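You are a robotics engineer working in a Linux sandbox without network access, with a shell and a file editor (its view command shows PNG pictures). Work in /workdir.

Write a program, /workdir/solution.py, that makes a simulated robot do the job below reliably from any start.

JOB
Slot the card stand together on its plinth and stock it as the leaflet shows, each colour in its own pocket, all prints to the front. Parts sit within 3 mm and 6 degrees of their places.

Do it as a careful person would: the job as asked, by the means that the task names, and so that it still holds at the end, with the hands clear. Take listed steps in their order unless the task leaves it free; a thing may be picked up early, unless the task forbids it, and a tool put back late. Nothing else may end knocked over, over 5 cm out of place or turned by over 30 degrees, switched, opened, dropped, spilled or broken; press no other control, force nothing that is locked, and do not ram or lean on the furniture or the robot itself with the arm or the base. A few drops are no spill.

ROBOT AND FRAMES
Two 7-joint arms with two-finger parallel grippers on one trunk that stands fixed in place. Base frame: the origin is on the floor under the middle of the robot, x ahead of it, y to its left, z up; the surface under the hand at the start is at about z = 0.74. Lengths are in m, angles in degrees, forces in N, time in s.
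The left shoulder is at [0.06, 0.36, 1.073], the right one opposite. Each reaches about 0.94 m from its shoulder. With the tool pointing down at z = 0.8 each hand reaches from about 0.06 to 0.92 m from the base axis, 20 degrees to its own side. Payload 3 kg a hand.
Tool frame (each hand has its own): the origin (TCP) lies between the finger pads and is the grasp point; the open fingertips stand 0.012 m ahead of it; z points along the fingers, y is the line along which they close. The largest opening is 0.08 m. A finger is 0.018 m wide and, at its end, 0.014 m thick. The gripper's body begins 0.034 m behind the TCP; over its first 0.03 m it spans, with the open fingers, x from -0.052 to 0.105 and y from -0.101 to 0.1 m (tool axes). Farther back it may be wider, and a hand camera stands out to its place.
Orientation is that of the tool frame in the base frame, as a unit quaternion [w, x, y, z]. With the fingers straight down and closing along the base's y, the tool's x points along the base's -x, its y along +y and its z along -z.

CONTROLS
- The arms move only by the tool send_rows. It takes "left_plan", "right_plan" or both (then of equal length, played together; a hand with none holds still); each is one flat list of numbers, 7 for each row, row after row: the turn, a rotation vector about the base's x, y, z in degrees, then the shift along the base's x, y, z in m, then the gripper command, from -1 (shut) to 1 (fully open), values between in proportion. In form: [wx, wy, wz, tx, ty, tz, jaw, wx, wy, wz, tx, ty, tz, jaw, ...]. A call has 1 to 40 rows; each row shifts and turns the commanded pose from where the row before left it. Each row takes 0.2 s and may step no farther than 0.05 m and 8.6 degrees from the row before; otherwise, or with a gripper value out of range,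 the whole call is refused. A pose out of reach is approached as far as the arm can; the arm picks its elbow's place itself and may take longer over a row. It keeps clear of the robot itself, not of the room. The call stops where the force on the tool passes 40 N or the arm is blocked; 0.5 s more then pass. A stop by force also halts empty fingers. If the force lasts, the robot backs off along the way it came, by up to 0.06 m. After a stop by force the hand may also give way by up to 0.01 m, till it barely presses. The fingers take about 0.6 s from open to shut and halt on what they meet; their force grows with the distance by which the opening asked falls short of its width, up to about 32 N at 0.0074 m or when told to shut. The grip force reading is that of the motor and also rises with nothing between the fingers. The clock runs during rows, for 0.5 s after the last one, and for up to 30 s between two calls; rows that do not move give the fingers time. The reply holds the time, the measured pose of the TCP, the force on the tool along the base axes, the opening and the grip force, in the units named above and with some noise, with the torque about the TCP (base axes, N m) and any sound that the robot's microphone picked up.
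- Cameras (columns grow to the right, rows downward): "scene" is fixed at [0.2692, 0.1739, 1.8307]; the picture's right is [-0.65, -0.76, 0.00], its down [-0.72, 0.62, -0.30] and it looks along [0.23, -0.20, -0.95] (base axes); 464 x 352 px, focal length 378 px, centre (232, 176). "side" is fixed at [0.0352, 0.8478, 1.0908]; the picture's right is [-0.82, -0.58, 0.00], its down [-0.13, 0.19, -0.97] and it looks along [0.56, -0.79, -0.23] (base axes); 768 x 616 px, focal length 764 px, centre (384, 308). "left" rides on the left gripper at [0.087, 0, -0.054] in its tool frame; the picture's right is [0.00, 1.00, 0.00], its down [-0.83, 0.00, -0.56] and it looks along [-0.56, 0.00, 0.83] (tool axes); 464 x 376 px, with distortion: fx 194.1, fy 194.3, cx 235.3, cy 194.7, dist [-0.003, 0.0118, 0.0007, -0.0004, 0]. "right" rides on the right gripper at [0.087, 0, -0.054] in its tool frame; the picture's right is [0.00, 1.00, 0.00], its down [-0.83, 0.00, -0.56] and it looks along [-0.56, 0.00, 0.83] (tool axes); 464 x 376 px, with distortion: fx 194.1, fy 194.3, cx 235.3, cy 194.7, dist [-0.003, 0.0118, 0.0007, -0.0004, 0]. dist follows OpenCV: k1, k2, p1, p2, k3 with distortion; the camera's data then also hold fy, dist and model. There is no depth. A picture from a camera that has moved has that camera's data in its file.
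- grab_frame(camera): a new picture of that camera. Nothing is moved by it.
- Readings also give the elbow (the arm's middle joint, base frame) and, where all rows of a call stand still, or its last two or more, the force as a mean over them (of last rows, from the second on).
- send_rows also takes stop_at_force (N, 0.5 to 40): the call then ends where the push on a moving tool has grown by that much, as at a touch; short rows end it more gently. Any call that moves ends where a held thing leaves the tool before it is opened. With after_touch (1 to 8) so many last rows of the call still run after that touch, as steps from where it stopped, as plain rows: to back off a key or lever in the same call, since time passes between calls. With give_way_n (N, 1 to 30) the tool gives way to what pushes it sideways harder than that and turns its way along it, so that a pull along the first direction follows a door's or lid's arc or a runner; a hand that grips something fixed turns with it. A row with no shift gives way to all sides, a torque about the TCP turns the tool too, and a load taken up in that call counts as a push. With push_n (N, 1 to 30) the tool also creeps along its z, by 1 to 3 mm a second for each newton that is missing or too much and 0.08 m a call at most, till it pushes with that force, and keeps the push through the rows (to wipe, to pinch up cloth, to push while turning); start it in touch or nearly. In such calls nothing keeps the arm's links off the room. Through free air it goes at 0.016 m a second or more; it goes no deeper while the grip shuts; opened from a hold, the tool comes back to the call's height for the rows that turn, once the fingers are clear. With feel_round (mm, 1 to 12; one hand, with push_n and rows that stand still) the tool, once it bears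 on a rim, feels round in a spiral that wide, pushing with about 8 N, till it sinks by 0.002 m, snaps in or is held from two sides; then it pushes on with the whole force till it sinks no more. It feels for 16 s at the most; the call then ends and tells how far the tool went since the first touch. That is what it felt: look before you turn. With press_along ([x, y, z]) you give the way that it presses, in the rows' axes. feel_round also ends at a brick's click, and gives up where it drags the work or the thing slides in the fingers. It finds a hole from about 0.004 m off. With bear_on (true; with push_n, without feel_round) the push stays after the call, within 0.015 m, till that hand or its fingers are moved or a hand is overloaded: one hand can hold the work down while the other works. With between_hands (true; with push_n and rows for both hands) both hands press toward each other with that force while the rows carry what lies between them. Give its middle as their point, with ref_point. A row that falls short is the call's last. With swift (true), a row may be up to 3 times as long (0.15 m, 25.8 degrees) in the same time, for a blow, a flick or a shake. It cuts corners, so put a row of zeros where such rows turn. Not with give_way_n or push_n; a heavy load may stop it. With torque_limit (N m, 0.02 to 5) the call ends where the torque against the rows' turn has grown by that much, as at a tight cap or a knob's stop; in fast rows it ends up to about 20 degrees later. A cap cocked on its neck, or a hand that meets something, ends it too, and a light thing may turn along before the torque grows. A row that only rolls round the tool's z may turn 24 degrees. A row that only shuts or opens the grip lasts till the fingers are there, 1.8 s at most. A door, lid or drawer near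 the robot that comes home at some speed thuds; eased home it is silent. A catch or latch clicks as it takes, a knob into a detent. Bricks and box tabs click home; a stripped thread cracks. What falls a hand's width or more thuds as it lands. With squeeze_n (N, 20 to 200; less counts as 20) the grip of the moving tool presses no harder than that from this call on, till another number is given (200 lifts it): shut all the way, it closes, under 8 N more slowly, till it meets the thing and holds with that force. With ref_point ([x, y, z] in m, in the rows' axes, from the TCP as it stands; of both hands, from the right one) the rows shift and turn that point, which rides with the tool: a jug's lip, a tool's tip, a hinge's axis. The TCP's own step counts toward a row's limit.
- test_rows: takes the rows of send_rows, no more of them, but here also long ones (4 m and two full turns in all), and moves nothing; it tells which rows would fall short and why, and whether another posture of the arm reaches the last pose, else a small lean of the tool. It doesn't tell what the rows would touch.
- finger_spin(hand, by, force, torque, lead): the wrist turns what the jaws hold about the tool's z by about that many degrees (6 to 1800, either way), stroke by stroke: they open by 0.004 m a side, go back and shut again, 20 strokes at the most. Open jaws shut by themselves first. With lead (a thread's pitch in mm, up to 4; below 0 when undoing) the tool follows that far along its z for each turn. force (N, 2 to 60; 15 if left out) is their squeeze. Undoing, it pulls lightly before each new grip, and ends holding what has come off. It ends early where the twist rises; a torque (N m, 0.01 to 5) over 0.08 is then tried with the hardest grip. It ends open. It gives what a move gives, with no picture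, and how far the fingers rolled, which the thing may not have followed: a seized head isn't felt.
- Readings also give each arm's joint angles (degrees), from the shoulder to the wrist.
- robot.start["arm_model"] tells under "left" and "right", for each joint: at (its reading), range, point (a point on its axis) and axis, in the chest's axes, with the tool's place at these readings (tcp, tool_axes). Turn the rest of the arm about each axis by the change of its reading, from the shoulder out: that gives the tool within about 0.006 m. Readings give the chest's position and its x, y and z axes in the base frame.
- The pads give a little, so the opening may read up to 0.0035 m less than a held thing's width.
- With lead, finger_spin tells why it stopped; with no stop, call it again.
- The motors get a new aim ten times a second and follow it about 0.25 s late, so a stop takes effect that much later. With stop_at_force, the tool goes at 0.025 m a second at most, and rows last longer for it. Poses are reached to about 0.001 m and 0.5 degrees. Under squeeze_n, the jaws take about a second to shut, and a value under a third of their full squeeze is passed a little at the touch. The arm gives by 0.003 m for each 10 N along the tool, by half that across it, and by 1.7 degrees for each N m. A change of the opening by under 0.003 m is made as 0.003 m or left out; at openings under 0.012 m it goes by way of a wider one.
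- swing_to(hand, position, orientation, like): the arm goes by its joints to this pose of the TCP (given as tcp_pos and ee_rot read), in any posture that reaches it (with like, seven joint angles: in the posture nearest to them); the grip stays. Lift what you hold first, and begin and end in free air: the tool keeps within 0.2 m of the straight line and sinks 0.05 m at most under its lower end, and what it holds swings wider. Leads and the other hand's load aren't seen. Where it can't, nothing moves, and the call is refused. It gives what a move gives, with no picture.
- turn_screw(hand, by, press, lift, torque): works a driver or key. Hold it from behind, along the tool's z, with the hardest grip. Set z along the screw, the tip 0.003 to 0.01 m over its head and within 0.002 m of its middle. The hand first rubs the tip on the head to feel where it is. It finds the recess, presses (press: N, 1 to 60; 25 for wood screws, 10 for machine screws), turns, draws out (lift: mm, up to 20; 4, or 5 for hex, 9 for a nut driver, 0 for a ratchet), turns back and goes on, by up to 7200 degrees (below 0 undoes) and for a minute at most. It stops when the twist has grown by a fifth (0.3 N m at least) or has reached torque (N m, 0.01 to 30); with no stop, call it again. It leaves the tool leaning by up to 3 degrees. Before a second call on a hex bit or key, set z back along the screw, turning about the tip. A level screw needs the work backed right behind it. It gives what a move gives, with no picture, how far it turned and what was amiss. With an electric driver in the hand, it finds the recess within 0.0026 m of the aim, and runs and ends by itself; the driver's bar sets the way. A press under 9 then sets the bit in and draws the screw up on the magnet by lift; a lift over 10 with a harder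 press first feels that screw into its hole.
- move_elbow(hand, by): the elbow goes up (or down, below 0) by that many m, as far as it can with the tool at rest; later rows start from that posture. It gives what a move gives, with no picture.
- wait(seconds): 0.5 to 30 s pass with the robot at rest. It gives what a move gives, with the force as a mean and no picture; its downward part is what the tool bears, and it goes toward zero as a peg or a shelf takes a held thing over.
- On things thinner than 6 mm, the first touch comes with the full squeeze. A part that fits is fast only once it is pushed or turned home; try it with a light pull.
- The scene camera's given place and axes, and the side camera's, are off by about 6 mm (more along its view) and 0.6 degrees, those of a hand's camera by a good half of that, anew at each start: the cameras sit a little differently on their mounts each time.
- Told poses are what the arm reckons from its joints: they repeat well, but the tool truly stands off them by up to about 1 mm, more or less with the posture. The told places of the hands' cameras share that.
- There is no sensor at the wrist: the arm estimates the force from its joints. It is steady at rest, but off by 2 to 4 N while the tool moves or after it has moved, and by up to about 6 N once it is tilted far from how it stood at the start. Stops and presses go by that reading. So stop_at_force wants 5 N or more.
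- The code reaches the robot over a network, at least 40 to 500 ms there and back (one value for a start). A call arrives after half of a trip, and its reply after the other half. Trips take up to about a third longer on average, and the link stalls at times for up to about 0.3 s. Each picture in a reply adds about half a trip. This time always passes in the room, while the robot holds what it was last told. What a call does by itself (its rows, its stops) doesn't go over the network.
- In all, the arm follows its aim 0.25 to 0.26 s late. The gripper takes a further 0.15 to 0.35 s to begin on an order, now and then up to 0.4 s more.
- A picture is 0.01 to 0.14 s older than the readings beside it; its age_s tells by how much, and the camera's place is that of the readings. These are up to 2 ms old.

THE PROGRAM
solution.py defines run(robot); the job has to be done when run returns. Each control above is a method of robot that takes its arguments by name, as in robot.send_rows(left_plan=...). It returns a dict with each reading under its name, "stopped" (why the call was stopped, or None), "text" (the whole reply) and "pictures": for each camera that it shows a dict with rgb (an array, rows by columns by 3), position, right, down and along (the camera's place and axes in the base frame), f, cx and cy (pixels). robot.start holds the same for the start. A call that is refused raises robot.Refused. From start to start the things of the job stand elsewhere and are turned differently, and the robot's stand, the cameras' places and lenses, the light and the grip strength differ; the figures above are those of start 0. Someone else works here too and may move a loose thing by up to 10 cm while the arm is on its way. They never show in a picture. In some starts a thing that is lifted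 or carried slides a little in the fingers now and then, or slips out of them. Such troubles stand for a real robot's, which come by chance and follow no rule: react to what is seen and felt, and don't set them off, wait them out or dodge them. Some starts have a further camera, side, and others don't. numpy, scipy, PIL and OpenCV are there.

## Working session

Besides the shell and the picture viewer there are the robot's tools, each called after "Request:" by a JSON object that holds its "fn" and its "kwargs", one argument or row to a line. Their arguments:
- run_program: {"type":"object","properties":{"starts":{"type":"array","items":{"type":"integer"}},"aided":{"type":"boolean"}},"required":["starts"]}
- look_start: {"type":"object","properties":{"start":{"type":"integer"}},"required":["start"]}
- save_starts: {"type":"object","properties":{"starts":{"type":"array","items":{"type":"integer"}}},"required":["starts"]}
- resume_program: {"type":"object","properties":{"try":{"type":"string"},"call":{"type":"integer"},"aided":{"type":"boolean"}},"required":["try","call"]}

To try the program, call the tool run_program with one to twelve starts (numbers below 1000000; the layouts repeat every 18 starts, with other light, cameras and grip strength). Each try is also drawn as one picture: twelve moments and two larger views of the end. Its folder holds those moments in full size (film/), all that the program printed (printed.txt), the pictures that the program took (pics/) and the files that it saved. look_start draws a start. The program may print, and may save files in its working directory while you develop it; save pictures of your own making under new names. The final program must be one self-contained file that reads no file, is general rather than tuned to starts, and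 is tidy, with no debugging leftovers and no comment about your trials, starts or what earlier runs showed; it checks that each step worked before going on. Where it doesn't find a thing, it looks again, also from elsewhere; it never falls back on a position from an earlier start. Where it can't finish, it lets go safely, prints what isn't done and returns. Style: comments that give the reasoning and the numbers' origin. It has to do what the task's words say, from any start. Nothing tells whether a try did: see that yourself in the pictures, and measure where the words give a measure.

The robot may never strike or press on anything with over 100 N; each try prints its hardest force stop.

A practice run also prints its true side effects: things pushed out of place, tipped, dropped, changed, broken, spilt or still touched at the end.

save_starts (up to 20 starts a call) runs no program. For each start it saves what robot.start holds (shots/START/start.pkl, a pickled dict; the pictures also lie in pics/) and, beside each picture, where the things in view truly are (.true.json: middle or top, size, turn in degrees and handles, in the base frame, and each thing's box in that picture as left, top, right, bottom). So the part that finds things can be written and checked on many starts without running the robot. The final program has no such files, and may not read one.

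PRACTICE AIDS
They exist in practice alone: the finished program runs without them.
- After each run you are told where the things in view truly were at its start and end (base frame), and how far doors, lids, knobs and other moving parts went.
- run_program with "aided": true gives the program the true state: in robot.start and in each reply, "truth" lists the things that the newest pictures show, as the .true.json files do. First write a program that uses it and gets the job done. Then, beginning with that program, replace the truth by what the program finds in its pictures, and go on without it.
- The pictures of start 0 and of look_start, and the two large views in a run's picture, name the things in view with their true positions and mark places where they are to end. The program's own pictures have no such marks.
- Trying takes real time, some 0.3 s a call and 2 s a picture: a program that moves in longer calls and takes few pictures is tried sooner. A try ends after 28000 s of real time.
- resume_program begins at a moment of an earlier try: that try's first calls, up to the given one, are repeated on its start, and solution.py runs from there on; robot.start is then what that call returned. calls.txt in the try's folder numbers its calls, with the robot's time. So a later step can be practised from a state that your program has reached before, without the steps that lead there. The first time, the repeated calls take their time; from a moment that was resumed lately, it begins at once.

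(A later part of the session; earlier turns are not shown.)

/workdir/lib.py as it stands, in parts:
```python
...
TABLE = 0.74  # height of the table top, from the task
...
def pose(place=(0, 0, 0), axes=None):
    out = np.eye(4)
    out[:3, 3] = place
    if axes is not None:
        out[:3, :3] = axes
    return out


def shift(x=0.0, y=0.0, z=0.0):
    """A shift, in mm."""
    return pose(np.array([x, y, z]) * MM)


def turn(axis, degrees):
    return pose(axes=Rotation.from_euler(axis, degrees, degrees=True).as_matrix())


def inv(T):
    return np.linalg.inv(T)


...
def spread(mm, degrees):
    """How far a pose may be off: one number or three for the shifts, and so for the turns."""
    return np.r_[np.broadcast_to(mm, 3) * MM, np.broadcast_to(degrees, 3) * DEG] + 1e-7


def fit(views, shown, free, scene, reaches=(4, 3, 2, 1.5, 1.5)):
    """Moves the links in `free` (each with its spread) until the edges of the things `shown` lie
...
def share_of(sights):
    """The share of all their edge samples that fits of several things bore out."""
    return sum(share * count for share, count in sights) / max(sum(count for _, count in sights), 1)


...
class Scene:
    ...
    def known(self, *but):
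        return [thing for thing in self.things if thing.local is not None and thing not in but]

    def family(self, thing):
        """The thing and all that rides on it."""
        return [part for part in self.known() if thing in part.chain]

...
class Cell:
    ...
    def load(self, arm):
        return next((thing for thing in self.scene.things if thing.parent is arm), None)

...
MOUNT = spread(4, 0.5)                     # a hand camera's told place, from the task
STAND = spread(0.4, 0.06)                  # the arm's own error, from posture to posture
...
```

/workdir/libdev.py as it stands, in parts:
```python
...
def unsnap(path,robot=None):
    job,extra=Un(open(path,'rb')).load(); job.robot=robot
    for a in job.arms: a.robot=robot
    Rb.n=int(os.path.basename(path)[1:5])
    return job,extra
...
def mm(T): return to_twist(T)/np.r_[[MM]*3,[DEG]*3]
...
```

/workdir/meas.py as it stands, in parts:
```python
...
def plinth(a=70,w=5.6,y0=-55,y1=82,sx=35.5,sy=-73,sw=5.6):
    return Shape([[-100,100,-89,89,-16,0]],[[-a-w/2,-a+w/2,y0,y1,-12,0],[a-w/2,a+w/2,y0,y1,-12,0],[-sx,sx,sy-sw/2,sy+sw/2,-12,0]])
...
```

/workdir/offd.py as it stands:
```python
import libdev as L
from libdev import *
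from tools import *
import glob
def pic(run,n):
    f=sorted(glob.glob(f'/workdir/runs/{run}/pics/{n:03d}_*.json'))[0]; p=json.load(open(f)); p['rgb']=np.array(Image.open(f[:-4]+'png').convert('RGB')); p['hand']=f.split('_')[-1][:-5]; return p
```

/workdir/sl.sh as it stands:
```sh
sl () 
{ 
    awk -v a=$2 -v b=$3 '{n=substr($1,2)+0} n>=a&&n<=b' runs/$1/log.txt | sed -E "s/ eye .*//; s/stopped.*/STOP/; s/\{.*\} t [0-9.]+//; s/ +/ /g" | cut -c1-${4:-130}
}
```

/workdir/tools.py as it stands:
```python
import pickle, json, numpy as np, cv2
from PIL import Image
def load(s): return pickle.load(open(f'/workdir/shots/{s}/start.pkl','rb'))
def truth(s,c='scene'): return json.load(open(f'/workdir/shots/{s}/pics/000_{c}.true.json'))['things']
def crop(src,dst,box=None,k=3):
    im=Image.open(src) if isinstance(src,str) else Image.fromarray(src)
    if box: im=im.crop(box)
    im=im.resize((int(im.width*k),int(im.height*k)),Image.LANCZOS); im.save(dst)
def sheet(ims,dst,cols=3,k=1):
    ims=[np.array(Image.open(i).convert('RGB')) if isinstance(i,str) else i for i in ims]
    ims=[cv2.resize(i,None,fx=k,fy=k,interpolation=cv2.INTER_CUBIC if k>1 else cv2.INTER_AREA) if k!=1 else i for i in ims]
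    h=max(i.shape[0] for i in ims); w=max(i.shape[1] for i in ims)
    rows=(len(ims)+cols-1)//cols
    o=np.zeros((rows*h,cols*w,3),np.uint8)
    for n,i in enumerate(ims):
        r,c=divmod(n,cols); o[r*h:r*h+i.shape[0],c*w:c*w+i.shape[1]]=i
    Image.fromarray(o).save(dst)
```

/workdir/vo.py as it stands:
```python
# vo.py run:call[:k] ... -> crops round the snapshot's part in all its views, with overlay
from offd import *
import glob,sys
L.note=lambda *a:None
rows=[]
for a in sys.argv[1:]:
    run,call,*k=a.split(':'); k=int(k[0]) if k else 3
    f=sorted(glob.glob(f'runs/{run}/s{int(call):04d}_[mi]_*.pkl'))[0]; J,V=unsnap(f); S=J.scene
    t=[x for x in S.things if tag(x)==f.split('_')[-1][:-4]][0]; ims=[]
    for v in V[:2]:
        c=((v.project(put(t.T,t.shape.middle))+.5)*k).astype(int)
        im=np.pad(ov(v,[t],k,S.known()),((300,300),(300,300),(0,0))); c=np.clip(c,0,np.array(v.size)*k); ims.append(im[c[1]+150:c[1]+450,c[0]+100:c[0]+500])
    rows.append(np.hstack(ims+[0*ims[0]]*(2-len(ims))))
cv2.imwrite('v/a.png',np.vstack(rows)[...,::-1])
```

View /workdir/v/a.png

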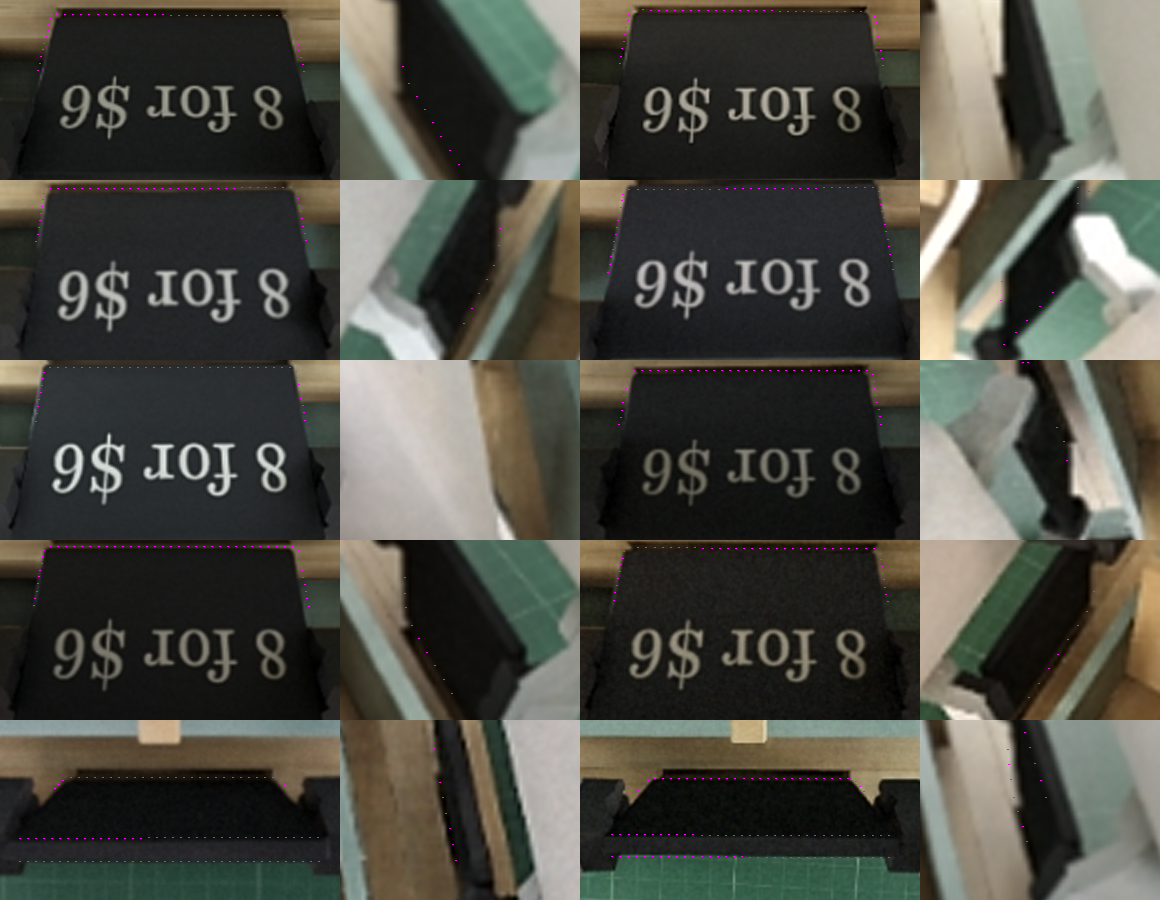

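```bash
cd /workdir; . ./sl.sh; grep -n "REL\|ADVANCE\|TROUBLE\|TAPS" runs/022_start20/log.txt | sed -E "s/ eye .*//; s/ +/ /g" | awk -F'[][]' '$2>330 && $2<560' | cut -d: -f2 | head -60; sl 022_start20 446 470 150
```

```text
[345] REL shelf 2 [ 0.77 0.83 86.32 0.88 0.02 0.08]
[349] REL shelf 2 [ 0.02 -1.54 37.48 -0.2 -0.08 0.1 ]
[355] REL shelf 2 [-0.22 0.51 0.01 0.18 0.06 0.29]
[355] ADVANCE price sign
[376] REL price sign [ 0.48 0.62 32.87 -1.58 -0.05 -0.3 ]
[380] REL price sign [ 0.54 -0.85 14.52 -1.12 0.12 0.07]
[384] REL price sign [ 0.35 -0.73 11.24 0.88 0.05 0.13]
[384] TAPS price sign 11.2
[390] REL price sign [ 0.08 0.03 -1.53 1.15 0.05 -0.08]
[390] ADVANCE pink pack
[420] REL pink pack [-0.3 -0.01 81.57 0.88 -0.25 1.58]
[424] REL pink pack [ 1.41 -1.76 33.64 -0.62 -0.34 0. ]
[430] REL pink pack [ 0.1 -0.89 -0.06 -0.37 -0.28 -0.88]
[430] ADVANCE yellow pack
[456] REL yellow pack [-1.58 -0.54 79.1 0.31 0.44 1.62]
[460] REL yellow pack [-0.15 -2.06 33.46 -0.05 1.29 0.46]
[464] REL yellow pack [ 3.3 0.45 19.63 -0.21 -4.44 0.19]
[464] TAPS yellow pack 19.8
[471] REL yellow pack [ 9.14 -1.34 32.38 -0.68 -11.02 -0.12]
[477] REL yellow pack [ 1.86 0.75 -0.12 0.26 0.03 -1.52]
[477] ADVANCE blue pack
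[504] REL blue pack [-0.35 -0.84 81.24 0.01 -0.1 0.27]
[508] REL blue pack [-0.71 -1.38 32.9 -0.38 0.23 0.55]
[514] REL blue pack [ 0.53 0.18 -0.03 0.01 -0.47 -0.62]
[514] ADVANCE red pack
[537] ADVANCE red pack
[558] REL red pack [-1.8 -0.79 80.79 0.35 0.16 1.3 ]
[446] send_ r 1 [ 804.1 -347.7 839.5] F [-0.4, 0.2, 1.7] gap 23.4 
[447] send_ r 5 t 686.9 [ 803.9 -347.5 880.2] F [-0.9, 2.1, -0.4] gap 23.4 
[447] heights (np.int64(65), np.int64(29))
[448] send_ r 1 t 688.3 [ 804.1 -347.4 904.7] F [0.6, 1.2, -1.5] gap 23.4 
[449] swing r 0 t 692.4 [ 589.3 -82.1 1167.2] F [1.4, 1.4, 1.6] gap 23.4 
[450] send_ r 5 t 694.2 [589.3 -82. 987.2] F [1.7, 1.0, -0.5] gap 23.4 
[451] fit 1 plinth:0.91/76 price sign:1.00/23 board 1:1.00/9 board 2:0.93/15 board 3:0.97/71 board 4:1.00/104 cheek 1:1.00/3 cheek 2:0.00/0 shelf 1:0.
[452] send_ r 1 t 695.4 [589.5 -81.5 967.3] F [-0.7, 0.5, 0.7] gap 23.4 
[453] swing l 0 t 696.8 [561.3 71.9 907.9] F [1.0, -0.9, -2.1] gap 79.6 
[456] fit 2 plinth:0.87/151 yellow pack:0.68/176 price sign:1.00/40 board 1:0.96/102 board 2:0.96/24 board 3:0.98/162 board 4:1.00/245 cheek 1:0.92/12
[456] FINDHAND
[456] fit 2 yellow pack:0.81/175 | yellow pack[-0.43 -0.16 -0.15 0.06 0.18 0.4 ]
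[456] fit 2 yellow pack:0.71/176 | yellow pack[-6.08 0.09 0.31 0.6 5.62 0.4 ]
[456] fit 2 yellow pack:0.74/178 | yellow pack[ 4.25 -0.26 3.03 0.15 -4.02 0.57]
[456] fit 2 yellow pack:0.76/174 | yellow pack[-5.2 -0.02 -0.1 0.11 0.22 0.4 ]
[456] fit 2 yellow pack:0.81/171 | yellow pack[ 4.29 -0.29 -0.23 0.04 0.29 0.48]
[456] fit 2 yellow pack:0.80/172 | yellow pack[-0.18 -0.11 3.58 0.12 -0.83 0.39]
[456] fit 2 yellow pack:0.68/180 | yellow pack[-0.71 -0.22 6.44 0.27 -0.81 0.51]
[456] fit 2 yellow pack:0.71/177 | yellow pack[-0.53 -0.2 0.42 0.24 -0.08 0.48]
[456] fit 2 plinth:0.87/150 yellow pack:0.80/173 price sign:1.00/40 board 1:0.96/102 board 2:0.96/24 board 3:0.98/161 board 4:1.00/246 cheek 1:0.92/12
[456] REL yellow pack [-1.58 -0.54 79.1 0.31 0.44 1.62]
[457] send_ r 1 t 700.7 [587.5 -83.8 952.7] F [0.5, 1.0, 0.8] gap 23.4 
[458] send_ r 9 [588. -83.5 919.8] F [-0.1, 1.6, 0.0] gap 23.4 
[460] fit 2 plinth:0.99/156 yellow pack:0.76/126 price sign:1.00/41 board 1:0.98/85 board 2:0.97/34 board 3:0.99/169 board 4:0.98/247 cheek 1:0.86/14 
[460] FINDHAND
[460] fit 2 yellow pack:0.79/128 | yellow pack[ 1.06 0.05 0.58 0.04 -0.31 0.09]
[460] fit 2 yellow pack:0.55/130 | yellow pack[-4.68 -0.19 -2.17 -0.5 2.84 -0.06]
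[460] fit 2 yellow pack:0.86/132 | yellow pack[ 4.95 -0.22 1.37 -0.22 -5.51 0.04]
[460] fit 2 yellow pack:0.73/125 | yellow pack[-4.7 0.15 -0.17 -0.05 1.41 0.07]
[460] fit 2 yellow pack:0.87/124 | yellow pack[ 4.08 -0.24 1.24 -0. 1.37 0.11]
[460] fit 2 yellow pack:0.75/126 | yellow pack[-0.17 -0.03 4.92 0.02 0.03 0.07]
[460] fit 2 yellow pack:0.55/121 | yellow pack[-0.29 -0.12 5.48 0.21 -0.41 0.24]
[460] fit 2 yellow pack:0.72/125 | yellow pack[-0.06 -0.06 -1.8 0.09 0.08 0.07]
[460] fit 2 plinth:0.99/154 yellow pack:0.86/126 price sign:1.00/41 board 1:0.99/86 board 2:0.97/34 board 3:0.99/169 board 4:0.98/247 cheek 1:0.86/14 
[460] REL yellow pack [-0.15 -2.06 33.46 -0.05 1.29 0.46]
[461] send_ r 2 t 706.9 [590.2 -82.8 917.2] F [0.7, 1.1, -0.2] gap 23.4 
[462] send_ r 19 [590.4 -82. 907.3] F [-0.6, 3.5, 2.5] gap 23.4 STOP
[464] fit 2 plinth:1.00/151 yellow pack:0.81/121 price sign:1.00/34 board 1:0.97/92 board 2:0.94/31 board 3:0.89/162 board 4:0.71/202 cheek 1:0.80/15 
[464] FINDHAND
[464] fit 2 yellow pack:0.78/120 | yellow pack[ 0.39 -0.04 -1.12 -0.23 -0.99 0.03]
[464] fit 2 yellow pack:0.46/131 | yellow pack[-0.59 -0.1 -2.92 -0.56 -2.88 -0.17]
[464] fit 2 yellow pack:0.78/115 | yellow pack[ 5.26 0.04 -0.07 -0.09 -6.17 -0.1 ]
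[464] fit 2 yellow pack:0.73/113 | yellow pack[-4.11 0.12 -1.35 -0.33 0.32 0.18]
[464] fit 2 yellow pack:0.76/119 | yellow pack[ 5. -0.09 -1.51 -0.16 -0.97 -0.12]
[464] fit 2 yellow pack:0.76/123 | yellow pack[ 0.24 -0.04 3.66 -0.17 -1. 0.03]
[464] fit 2 yellow pack:0.49/113 | yellow pack[ 1.18 -0.29 0.74 -0.2 -2.33 0.25]
[464] fit 2 yellow pack:0.63/128 | yellow pack[-0.03 -0.18 -2.6 -0.04 -0.86 0.26]
[464] fit 2 plinth:1.00/155 yellow pack:0.80/117 price sign:1.00/34 board 1:0.97/91 board 2:0.94/32 board 3:0.88/164 board 4:0.72/202 cheek 1:0.80/15 
[464] REL yellow pack [ 3.3 0.45 19.63 -0.21 -4.44 0.19]
[464] TAPS yellow pack 19.8
[465] send_ r 3 t 713.6 [590.8 -82.6 908.2] F [-0.2, 2.2, 0.9] gap 23.4 
[466] send_ r 15 [591.5 -81.8 903.7] F [0.6, 3.0, 3.0] gap 23.0 STOP
[467] send_ r 3 t 716.8 [589.5 -82.5 908.2] F [0.8, 1.5, -0.9] gap 23.0 
[468] send_ r 15 [589.4 -81.8 901.5] F [-0.2, 2.5, 1.0] gap 23.0 STOP
[469] send_ r 4 t 720.3 [589.4 -83.1 918.7] F [-1.9, 1.3, -1.1] gap 23.0 
```

```bash
cd /workdir; python vo.py 022_start20:456:2 022_start20:460:2 022_start20:464:2
```

```text
(no output)
```

View /workdir/v/a.png

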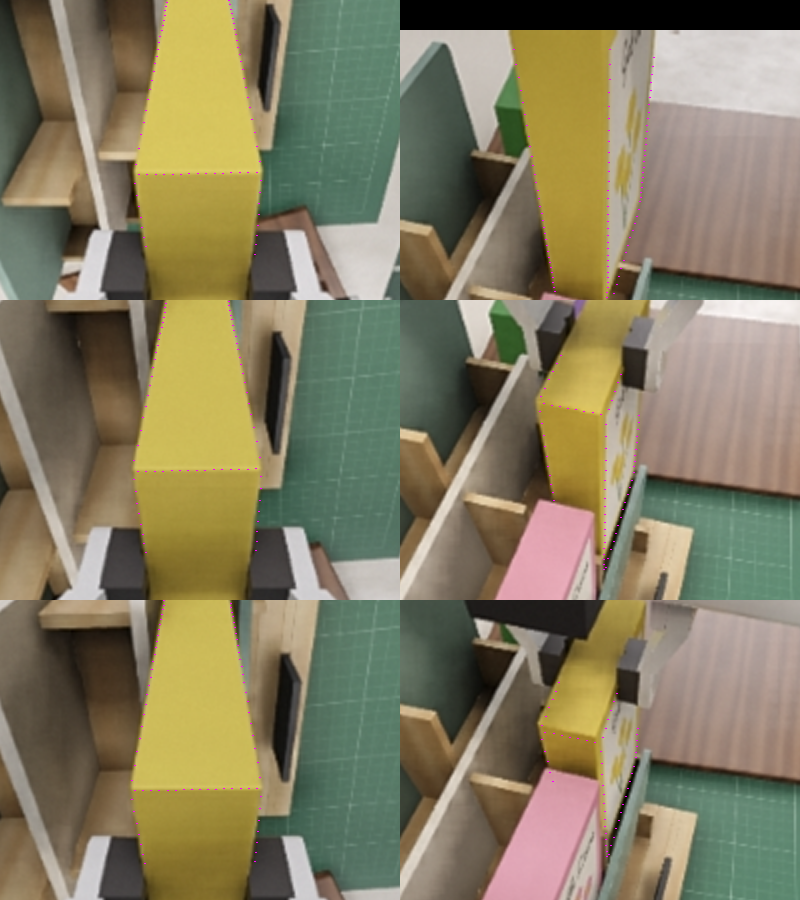

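```bash
cd /workdir; cat > t18.py <<'E'
from offd import *
import glob,sys
L.note=lambda *a:None
run=sys.argv[1]
for f in sorted(glob.glob(f'runs/{run}/s*_i_*.pkl'))[:8]:
    J,V=unsnap(f); S=J.scene; r=S.rack; b=r.local
    if not S.family(r)[1:]: break
    s=fit(V,S.family(r),{r:spread((4,4,.2),(.03,.03,1.5))},S.known(),(8,6,4,3,2,1.5))
    print(f.split('/')[-1],len(V),mm(inv(b)@r.local)[[0,1,5]],round(share_of(s.values()),2))
E
python t18.py 022_start33; python t18.py 022_start32; . ./sl.sh; sl 022_start33 50 125 110 | grep -v " fit \|FIND" | head -70
```

```text
s0057_i_cheek1.pkl 1 [1.93 2.38 0.1 ] 0.8
s0087_i_cheek2.pkl 1 [0.68 1.28 0.17] 0.89
s0117_i_board1.pkl 1 [ 1.18 -0.52 -0.16] 0.68
s0151_i_board1.pkl 1 [-3.5  -1.8   0.36] 0.69
s0180_i_board1.pkl 1 [-3.66 -1.77  0.42] 0.68
s0210_i_board1.pkl 1 [ 0.44 -4.43 -0.38] 1.0
s0240_i_board1.pkl 1 [ 0.64 -4.34 -0.38] 1.0
s0270_i_board1.pkl 1 [ 0.45 -4.23 -0.5 ] 1.0
s0062_i_cheek1.pkl 1 [-0.13  0.18 -0.11] 0.94
s0091_i_cheek2.pkl 1 [-0.48 -0.   -0.17] 0.96
s0121_i_board1.pkl 1 [ 1.34 -0.45  0.04] 0.78
[50] swing l 0 t 104.0 [546.2 443.8 891.7] F [-1.2, -1.0, 2.1] gap 80.0 
[52] swing r 0 t 107.7 [ 606.6 -510.7 1063.8] F [0.3, 0.3, -0.3] gap 80.0 
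[53] swing r 0 t 110.4 [ 228.7 -722.1 1100.2] F [1.4, -0.3, -0.1] gap 80.0 
[54] swing l 0 t 112.3 [492. 235.1 969.3] F [-1.6, -2.1, 2.4] gap 80.0 
[55] ADVANCE cheek 1
[55] inspect cheek 1 left
[56] swing l 0 t 116.9 [584.8 225.7 925.5] F [-2.6, -1.9, -0.7] gap 80.0 
[57] pick cheek 1 left cost 0.8 w 5 open 15 at [ 0. 36. 85.3] dir [ 0. 0. -1.] lean [-0. 0. -1.]
[58] swing l 0 t 121.7 [602.2 212.2 889.7] F [-0.6, -2.8, 1.8] gap 80.0 
[60] send_ l 1 t 123.6 [602.4 212.3 889.8] F [-0.5, -2.8, 1.8] gap 15.2 
[61] send_ l 1 t 124.4 [602.6 212.2 875.1] F [-0.6, -2.4, 2.5] gap 15.2 
[62] send_ l 9 [602.7 212.1 834.7] F [-0.6, -3.2, 2.3] gap 15.2 
[63] send_ l 1 [602.9 212.1 834.8] F [-0.5, -3.7, 1.9] gap 5.1 
[64] send_ l 5 t 129.5 [602.4 213. 874.9] F [-1.2, -2.3, 0.8] gap 5.1 
[64] heights (np.int64(17), np.int64(11))
[65] send_ l 3 t 130.9 [601.9 212.7 964.9] F [-1.5, -3.6, -0.8] gap 5.1 
[66] swing l 0 t 134.2 [526.7 -98.2 955.4] F [-0.8, -1.8, -0.5] gap 5.1 
[67] send_ l 1 t 134.9 [526.5 -98.1 930.4] F [-0.5, -3.1, 1.4] gap 5.1 
[69] send_ l 3 t 136.4 [526.3 -98.1 862.9] F [-1.7, -2.4, 2.4] gap 5.1 
[70] swing r 0 t 139.5 [ 444.9 -458. 976.3] F [3.4, -0.3, -2.2] gap 80.0 
[71] swing r 0 t 141.6 [ 407.4 -243.5 865.2] F [3.1, 0.6, -1.0] gap 80.0 
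[74] REL cheek 1 [-0.38 0.57 30.9 0.5 0.31 0.42]
[75] send_ l 1 t 143.1 [525.6 -97.4 849. ] F [-2.2, -0.2, 2.2] gap 5.1 
[76] send_ l 1 [525.1 -97.3 845.1] F [-2.1, -0.3, 3.4] gap 5.1 
[78] REL cheek 1 [-0.16 -1.49 13.57 -0.32 -0.1 -0. ]
[79] send_ l 2 t 145.4 [526.3 -97.1 844.3] F [-2.2, -0.8, 3.0] gap 5.1 
[80] send_ l 10 [526.4 -98.1 832.1] F [-1.0, -1.9, 4.8] gap 5.1 STOP
[81] send_ l 1 t 149.1 [526.5 -98.1 832.1] F [-1.0, -1.6, 4.5] gap 15.0 
[82] send_ l 4 t 150.5 [526.8 -97.4 887.4] F [-1.3, -0.8, 1.6] gap 15.0 
[84] REL cheek 1 [-0.14 0.5 -0.23 0.5 0.1 0.03]
[84] ADVANCE cheek 2
[84] inspect cheek 2 left
[85] swing l 0 t 153.9 [625.9 230.9 925.5] F [-2.5, -1.4, 1.5] gap 15.0 
[86] send_ l 1 t 155.5 [625.9 230.8 925.5] F [-2.4, -1.4, 1.4] gap 79.8 
[87] pick cheek 2 left cost 0.6 w 5 open 23 at [ 0. 36. 85.3] dir [ 0. 0. -1.] lean [ 0. -0. -1.]
[88] swing l 0 t 159.6 [646.1 208.9 889.6] F [-1.2, -3.9, 0.7] gap 79.8 
[90] send_ l 1 t 161.4 [646.1 208.9 889.7] F [-1.3, -3.9, 0.6] gap 23.0 
[91] send_ l 1 t 162.2 [646.2 208.9 875.1] F [-0.8, -3.7, 3.6] gap 23.0 
[92] send_ l 8 [646.4 209. 835.3] F [-0.8, -1.4, 2.1] gap 23.0 
[93] send_ l 1 [646.5 208.9 835.4] F [-0.1, -1.0, 2.8] gap 5.1 
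[94] send_ l 5 t 167.9 [645.8 209.9 874.4] F [-1.2, -1.7, 1.5] gap 5.1 
[94] heights (np.int64(18), np.int64(12))
[95] send_ l 3 t 169.2 [645.6 209.1 964.2] F [-1.1, -0.7, 0.2] gap 5.1 
[96] swing l 0 t 172.2 [561.6 36. 957. ] F [1.2, -1.0, 3.0] gap 5.1 
[97] send_ l 1 t 173.0 [562.3 36.5 931.7] F [0.9, -3.2, 2.1] gap 5.1 
[99] send_ l 3 t 174.5 [561.8 36.2 865. ] F [-2.0, -1.9, 2.7] gap 5.1 
[100] send_ r 1 t 175.5 [ 407.6 -244.2 890.5] F [2.6, 1.2, -3.0] gap 80.0 
[101] swing r 0 t 176.9 [ 496.5 -158.8 894.3] F [2.2, 0.2, -1.6] gap 80.0 
[104] REL cheek 2 [ 0.8 -3.63 33.18 0.4 0.2 0.06]
[105] send_ l 1 t 178.3 [564.8 37. 849. ] F [-2.2, -1.1, 1.8] gap 5.1 
[106] send_ l 1 [564.7 36.9 846.1] F [-1.5, -0.5, 2.1] gap 5.1 
[108] REL cheek 2 [ 0.53 -2.32 14.48 -0.66 -0.28 0.01]
[109] send_ l 2 t 180.7 [566.4 37.2 846. ] F [-1.7, -0.8, 2.2] gap 5.1 
[110] send_ l 11 [566.2 36.4 832.3] F [-1.3, -1.5, 2.0] gap 5.1 STOP
[111] send_ l 1 t 184.4 [566.4 36.3 832.3] F [-1.2, -1.6, 1.9] gap 15.0 
[112] send_ l 4 t 185.8 [565.9 36.4 887.1] F [0.0, -3.1, -0.8] gap 15.0 
[114] REL cheek 2 [-0.02 0.28 0.34 0.22 -0.08 -0.02]
[114] ADVANCE board 1
[114] inspect board 1 left
[115] swing l 0 t 189.3 [308.1 152. 816.8] F [-3.1, -1.6, 1.2] gap 15.0 
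[116] send_ l 1 t 190.7 [308.3 151.8 816.7] F [-3.2, -1.9, 1.4] gap 79.6 
[117] pick board 1 left cost 2.0 w 5 open 23 at [ 0. 0. 59.] dir [ 0. 0. -1.] lean [ 0.01 -0.01 -1. ]
[118] send_ l 1 t 192.1 [308.2 152. 841.4] F [-3.4, -0.7, 0.4] gap 79.6 
[119] swing l 0 t 194.4 [420.8 256.5 888.6] F [-1.2, -2.0, 2.8] gap 79.6 
[120] send_ l 1 t 195.2 [419. 255.9 863.1] F [0.0, -1.4, 1.9] gap 79.6 
[122] send_ l 1 t 197.3 [419.2 255.9 863.3] F [0.0, -1.4, 1.7] gap 23.0 
[123] send_ l 1 t 198.1 [420.9 255.1 847.3] F [0.2, -2.2, 1.1] gap 23.0 
[124] send_ l 8 [420.8 255.8 807.2] F [0.1, -2.5, -0.8] gap 23.0 
[125] send_ l 1 [421.6 255.5 807.6] F [0.5, -2.7, -1.1] gap 4.1 
```

```bash
cd /workdir; cat t9.py; python t9.py 022 2>&1 | cut -c1-250; ls shots | head -30 | tr '\n' ' '
```

```text
from offd import *
import glob,sys
L.note=lambda *a:None
for d in sorted(glob.glob(f'runs/{sys.argv[1]}*')):
    n=int(d.split('start')[-1]); f=glob.glob(d+'/s*_survey.pkl')
    if not f: continue
    J,V=unsnap(f[0]); P=pickle.load(open(f'data/s{n%18}.pkl','rb')); o=[]
    for t in J.scene.things:
        if t.name in P and t.local is not None:
            e=np.linalg.norm(put(t.T,t.shape.middle)-put(P[t.name],t.shape.middle))*1e3
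            if e>3 and t.name!='leaflet': o.append(f'{t.name} {e:.0f}')
    print(n,o)
20 ['tray 5', 'pink pack 4', 'blue pack 3']
22 ['shelf 3 3']
29 ['shelf 2 59', 'shelf 3 60']
31 []
32 []
33 ['price sign 3', 'board 1 3', 'shelf 2 57', 'shelf 3 61']
34 ['shelf 2 173', 'shelf 3 173']
35 []
39 ['purple pack 3']
41 ['shelf 1 59', 'shelf 2 59']
0 1 10 11 12 13 14 15 16 17 2 3 4 5 6 7 8 9 
```

```bash
cd /workdir; ls shots/15/pics; python - <<'E'
import json,glob
d=json.load(open(glob.glob('shots/15/pics/*scene.true.json')[0])); print(type(d)); 
for t in (d if isinstance(d,list) else d.get('things',d))[:12]: print({k:v for k,v in t.items() if k not in('box',)})
E
```

```text
000_left.json
000_left.png
000_left.true.json
000_right.json
000_right.png
000_right.true.json
000_scene.json
000_scene.png
000_scene.true.json
000_side.json
000_side.png
000_side.true.json
<class 'dict'>
{'name': 'card stand plinth', 'centre': [0.5, -0.017, 0.748], 'size': [0.2, 0.178, 0.016], 'yaw': -106.0, 'tilt': 0, 'foot_top_z': [0.74, 0.756]}
{'name': 'price sign', 'centre': [0.38, 0.258, 0.77], 'size': [0.07, 0.005, 0.044], 'yaw': -92.0, 'tilt': 0, 'foot_top_z': [0.748, 0.792]}
{'name': 'low cross board', 'centre': [0.425, 0.256, 0.777], 'size': [0.196, 0.005, 0.058], 'yaw': -92.0, 'tilt': 0, 'foot_top_z': [0.748, 0.806]}
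{'name': 'cross board', 'centre': [0.47, 0.254, 0.792], 'size': [0.196, 0.005, 0.088], 'yaw': -92.0, 'tilt': 0, 'foot_top_z': [0.748, 0.836]}
{'name': 'cross board', 'centre': [0.515, 0.252, 0.792], 'size': [0.196, 0.005, 0.088], 'yaw': -92.0, 'tilt': 0, 'foot_top_z': [0.748, 0.836]}
{'name': 'tall cross board', 'centre': [0.56, 0.25, 0.797], 'size': [0.196, 0.005, 0.099], 'yaw': -92.0, 'tilt': 0, 'foot_top_z': [0.748, 0.847]}
{'name': 'stepped cheek', 'centre': [0.605, 0.248, 0.802], 'size': [0.136, 0.005, 0.109], 'yaw': -92.0, 'tilt': 0, 'foot_top_z': [0.748, 0.857]}
{'name': 'stepped cheek', 'centre': [0.65, 0.246, 0.802], 'size': [0.136, 0.005, 0.109], 'yaw': -92.0, 'tilt': 0, 'foot_top_z': [0.748, 0.857]}
{'name': 'pocket shelf', 'centre': [0.345, -0.31, 0.778], 'size': [0.181, 0.03, 0.06], 'yaw': -90.0, 'tilt': 0, 'foot_top_z': [0.748, 0.808]}
{'name': 'pocket shelf', 'centre': [0.404, -0.31, 0.778], 'size': [0.181, 0.03, 0.06], 'yaw': -90.0, 'tilt': 0, 'foot_top_z': [0.748, 0.808]}
{'name': 'pocket shelf', 'centre': [0.463, -0.31, 0.778], 'size': [0.181, 0.03, 0.06], 'yaw': -90.0, 'tilt': 0, 'foot_top_z': [0.748, 0.808]}
{'name': 'note card pack', 'centre': [0.578, -0.366, 0.798], 'size': [0.076, 0.024, 0.1], 'yaw': -90.0, 'tilt': 0, 'foot_top_z': [0.748, 0.848]}
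```

```bash
cd /workdir; cat > t19.py <<'E'
from offd import *
import glob,sys,json
L.note=lambda *a:None
def rack_truth(n):
    d=json.load(open(glob.glob(f'shots/{n%18}/pics/*scene.true.json')[0])); d=d.get('things',d)
    P=np.array([t['centre'][:2] for t in d if any(k in t['name'] for k in('sign','board','cheek'))])
    if len(P)!=7: return None
    k=np.arange(7)-3; u=(P*k[:,None]).sum(0); u/=np.linalg.norm(u); c=P.mean(0)
    return pose([*c,TABLE])@turn('z',np.degrees(np.arctan2(u[1],u[0]))-90)
if __name__=='__main__':
  for d in sorted(sum([glob.glob(f'runs/{r}*') for r in sys.argv[1:]],[])):
    n=int(d.split('start')[-1]); f=glob.glob(d+'/s*_survey.pkl'); T=rack_truth(n)
    if not f or T is None: continue
    J,V=unsnap(f[0]); S=J.scene; r=S.rack; o=[mm(inv(T)@r.T)[[0,1,5]]]; b=r.local; fam=S.family(r)
    tr=[]
    for x,y in ((0,0),(0,4),(0,-4),(4,0),(-4,0)):
        r.local=b@shift(x,y); s=share_of(fit(V,fam,{r:spread((3,3,.2),(.03,.03,1))},S.known(),(3,2,1.5)).values()); tr.append((round(s,2),*mm(inv(T)@r.T)[[0,1]].round(1)))
    print(n,o[0],' '.join('%.2f(%.1f,%.1f)'%t for t in tr))
E
python t19.py 022
```

```text
20 [ 0.69 -0.77  0.02] 0.89(1.3,-1.0) 0.90(1.2,-0.9) 0.88(1.5,-1.1) 0.88(1.4,-1.0) 0.89(1.2,-1.0)
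22 [-0.46 -0.08  0.12] 0.71(-0.3,0.2) 0.55(-0.8,2.6) 0.58(-1.0,-2.9) 0.72(1.3,-0.2) 0.65(-1.2,0.2)
29 [ 0.06 -0.31  0.06] 0.84(0.0,-0.4) 0.62(0.2,4.1) 0.62(-0.8,-5.1) 0.84(1.2,-0.5) 0.80(-1.0,-0.4)
31 [-0.28  1.17 -0.12] 0.84(-0.5,1.3) 0.63(-1.2,3.3) 0.64(0.4,-2.7) 0.84(0.8,1.1) 0.77(-1.0,1.3)
32 [ 0.21 -0.57  0.2 ] 0.84(0.2,-0.6) 0.58(0.1,2.9) 0.65(0.0,-5.2) 0.82(1.4,-0.7) 0.81(-0.3,-0.7)
33 [ 0.09 -2.83  0.62] 0.70(0.1,-2.8) 0.56(-0.7,0.5) 0.57(-0.7,-6.0) 0.68(1.9,-3.1) 0.64(-1.2,-2.7)
34 [-0.2  -0.01 -0.  ] 0.88(-0.4,-0.3) 0.62(-0.5,3.9) 0.68(0.3,-1.0) 0.78(0.9,-0.5) 0.81(-1.2,-0.2)
35 [ 0.23 -0.22 -0.  ] 0.88(0.1,-0.2) 0.64(0.4,2.5) 0.71(-0.3,-4.7) 0.81(1.8,-0.4) 0.79(-1.1,-0.1)
39 [-0.14 -1.27  0.14] 0.86(-0.2,-1.5) 0.62(0.2,3.1) 0.60(-0.3,-5.4) 0.74(1.6,-1.9) 0.81(-1.1,-1.5)
41 [-1.02  0.02 -0.11] 0.82(-1.1,-0.3) 0.63(-1.3,3.6) 0.61(-2.4,-1.4) 0.83(-0.7,-0.3) 0.80(-2.5,-0.3)
```

```bash
cd /workdir; cat > t20.py <<'E'
from t19 import *
def plinth_truth(n):
    d=json.load(open(glob.glob(f'shots/{n%18}/pics/*scene.true.json')[0])); d=d.get('things',d); t=[t for t in d if 'plinth' in t['name']][0]
    return pose([*t['centre'][:2],.756])@turn('z',t['yaw'])
for d in sorted(sum([glob.glob(f'runs/{r}*') for r in sys.argv[1:]],[])):
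    n=int(d.split('start')[-1]); f=glob.glob(d+'/s*_survey.pkl'); T=rack_truth(n)
    J,V=unsnap(f[0]); S=J.scene; r=S.rack
    sh=lambda V:[round(share_of(fit([v],[S.plinth],{v.stand:spread(.001,.001)},S.known(),(1.5,)).values()),2) for v in V]
    print(n,'plinth',mm(inv(plinth_truth(n))@S.plinth.T)[[0,1,2,5]],'L',mm(J.left.mount.local),'R',mm(J.right.mount.local),[round(np.linalg.norm(v.stand.local[:3,3])*1e3,1) for v in V[-8:]])
    b=[a.mount.local for a in J.arms]
    free={**{a.mount:MOUNT for a in J.arms},S.plinth:spread((2,2,.3),(.05,.05,1)),r:spread((3,3,.3),(.05,.05,1)),**{t:spread((3,3,.3),(.1,.1,2)) for t in S.packs+S.shelves},**{v.stand:STAND for v in V}}
    for t in S.packs+S.shelves:
        pass
    s=fit(V,[S.plinth,*S.family(r),*S.packs,*S.shelves],free,S.known(),(3,2,1.5,1.5))
    print('    ->',round(share_of(s.values()),2),'plinth',mm(inv(plinth_truth(n))@S.plinth.T)[[0,1,2,5]],'rack',mm(inv(T)@r.T)[[0,1,2,5]],'dL',mm(inv(b[0])@J.left.mount.local),'dR',mm(inv(b[1])@J.right.mount.local))
E
(python t20.py 022_start2 022_start31 022_start32 > v/o0.txt & python t20.py 022_start33 022_start34 022_start35 022_start39 022_start4 > v/o1.txt; wait); cat v/o0.txt v/o1.txt | sed 's/  */ /g'
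```

```text
20 plinth [ 1.25 -0.6 0.22 -0.4 ] L [-2.32 1.38 4.93 0.19 -0.29 0.25] R [-0.17 3.16 -0.7 0.23 -0. 0.07] [np.float64(0.4), np.float64(0.2), np.float64(0.4), np.float64(0.3), np.float64(0.3), np.float64(0.1), np.float64(0.2), np.float64(0.4)]
 -> 0.94 plinth [ 1.15 -0.78 0.46 -0.3 ] rack [ 0.63 -1.03 0.22 0.05] dL [ 0.42 0.07 -0.36 0.02 -0.07 0.05] dR [ 0.46 0.11 0.47 0.03 -0.08 0.05]
22 plinth [ 0.28 -0.8 -0.25 -0.26] L [ 0.69 -3.52 6.59 -0.45 0.05 -0.19] R [-3.13 -0.76 1.91 -0.19 0.17 -0.17] [np.float64(0.5), np.float64(0.3), np.float64(0.5), np.float64(1.0), np.float64(0.6), np.float64(0.4), np.float64(0.5), np.float64(0.3)]
 -> 0.92 plinth [ 0.26 -0.93 -0.09 -0.01] rack [-0.67 -0.49 0.71 -0.04] dL [ 0.55 -0.15 -0.02 0.03 -0.18 0.21] dR [ 0.35 0.53 0.26 0.11 -0.17 0.16]
29 plinth [-0.27 -0.52 0.2 0.42] L [-2.94 -3.69 -0.99 0.18 -0.31 0.35] R [ 0.72 1.21 7.32 0.03 -0.01 -0.18] [np.float64(0.5), np.float64(0.3), np.float64(0.5), np.float64(0.8), np.float64(0.6), np.float64(0.5), np.float64(0.4), np.float64(0.3)]
 -> 0.93 plinth [-0.29 -0.52 0.39 0.35] rack [-0.2 0.01 1.28 -0. ] dL [-0.55 0.23 -0.14 0.1 0.06 0. ] dR [ 0.61 0.67 0.43 0.16 -0.02 -0.14]
31 plinth [-0.59 0.19 0.14 0.11] L [ 0.74 -1.39 1.95 0.14 0.19 -0.07] R [-2.08 0.15 0.89 -0.39 0.03 -0.13] [np.float64(0.7), np.float64(0.4), np.float64(0.7), np.float64(1.0), np.float64(0.7), np.float64(0.4), np.float64(1.1), np.float64(0.6)]
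 -> 0.93 plinth [-0.65 0.4 0.5 0.22] rack [-0.15 1. -0.11 -0.1 ] dL [ 0.35 0.06 -0.52 -0.01 -0.1 0.06] dR [ 0.38 -0.11 0.05 0.07 -0.08 0.09]
32 plinth [ 0.22 -0.6 0.06 0.32] L [ 0.52 -0.67 -1.8 0.32 0.05 0.39] R [ 0.88 1.56 3.37 0.07 -0.11 0.09] [np.float64(0.5), np.float64(0.3), np.float64(1.0), np.float64(0.3), np.float64(0.7), np.float64(0.6), np.float64(0.8), np.float64(0.6)]
 -> 0.93 plinth [ 0.26 -0.65 0.51 0.34] rack [ 0.67 -0.26 0.48 0.1 ] dL [ 0.16 -0.17 -0.36 0.01 0.01 -0. ] dR [ 0.06 -0.12 0.31 0.03 0. 0.02]
33 plinth [ 1.01 -0.32 0.58 0.69] L [ 1.72 -2.05 -1.59 -0.14 -0.15 -0.23] R [-1.05 1.42 0.22 0.49 -0.34 0.69] [np.float64(0.6), np.float64(0.4), np.float64(0.4), np.float64(0.3), np.float64(0.2), np.float64(0.4), np.float64(0.4), np.float64(0.5)]
 -> 0.9 plinth [ 0.87 -0.41 0.44 0.29] rack [-0.17 -1.2 1.23 0.25] dL [-1.5 0.52 -0.51 0.12 0.31 -0.22] dR [-1.08 0.9 0.03 0.17 0.38 -0.22]
34 plinth [ 0.28 0.31 0.01 -0.41] L [ 1.53 2.11 0.67 -0.23 -0.05 -0.07] R [-0.42 1.72 6.65 0.32 0.22 0.2 ] [np.float64(0.6), np.float64(0.2), np.float64(0.3), np.float64(0.7), np.float64(0.3), np.float64(0.2), np.float64(0.1), np.float64(0.3)]
 -> 0.94 plinth [ 0.11 0.36 0.49 -0.44] rack [-0.19 -0.02 0.44 0.08] dL [-0.33 -0.49 -0.2 -0.06 0.06 0.03] dR [ 0.19 -0.19 0.33 0.04 0.03 -0.02]
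35 plinth [ 0.43 -0.57 0.03 0.14] L [ 0.74 2.96 -4.11 0.32 -0.19 0.26] R [ 0.24 -4.51 2.5 0.14 -0.1 -0.29] [np.float64(0.1), np.float64(0.3), np.float64(0.3), np.float64(0.3), np.float64(0.4), np.float64(0.1), np.float64(0.2), np.float64(0.3)]
 -> 0.93 plinth [ 0.42 -0.54 0.19 0.17] rack [-0.02 -0.11 -0.22 -0.03] dL [ 0.28 0.23 -0.32 0.03 -0.07 0.01] dR [ 0.18 -0.48 0.14 -0.04 -0.04 0.01]
39 plinth [ 0.73 -0.85 0.11 0.45] L [ 1.47 -4.82 3.03 -0.11 0.16 0.22] R [-2.27 -1.95 2.32 -0.04 -0.27 -0.13] [np.float64(0.3), np.float64(0.2), np.float64(0.3), np.float64(0.3), np.float64(0.3), np.float64(0.3), np.float64(0.3), np.float64(0.2)]
 -> 0.92 plinth [ 0.69 -0.82 0.45 0.35] rack [ 0.02 -0.76 0.31 0.06] dL [-0.16 -0.12 -0.47 0.05 -0.01 -0.07] dR [-0.21 -0.85 0.25 -0.07 0.09 -0.1 ]
41 plinth [0.17 0.82 0.01 0.48] L [-1.44 3.35 1.24 -0. -0.34 -0.06] R [ 0.23 -0.31 -2.45 0.23 -0.31 -0.02] [np.float64(0.3), np.float64(0.2), np.float64(0.4), np.float64(0.5), np.float64(0.5), np.float64(0.3), np.float64(0.2), np.float64(0.8)]
 -> 0.94 plinth [0.02 0.79 0.3 0.38] rack [-0.97 0.13 0.22 0.02] dL [-0.61 -0.05 -0.12 0.01 0.18 0.02] dR [-0.05 0.07 0.09 0.05 0.05 -0.09]
```

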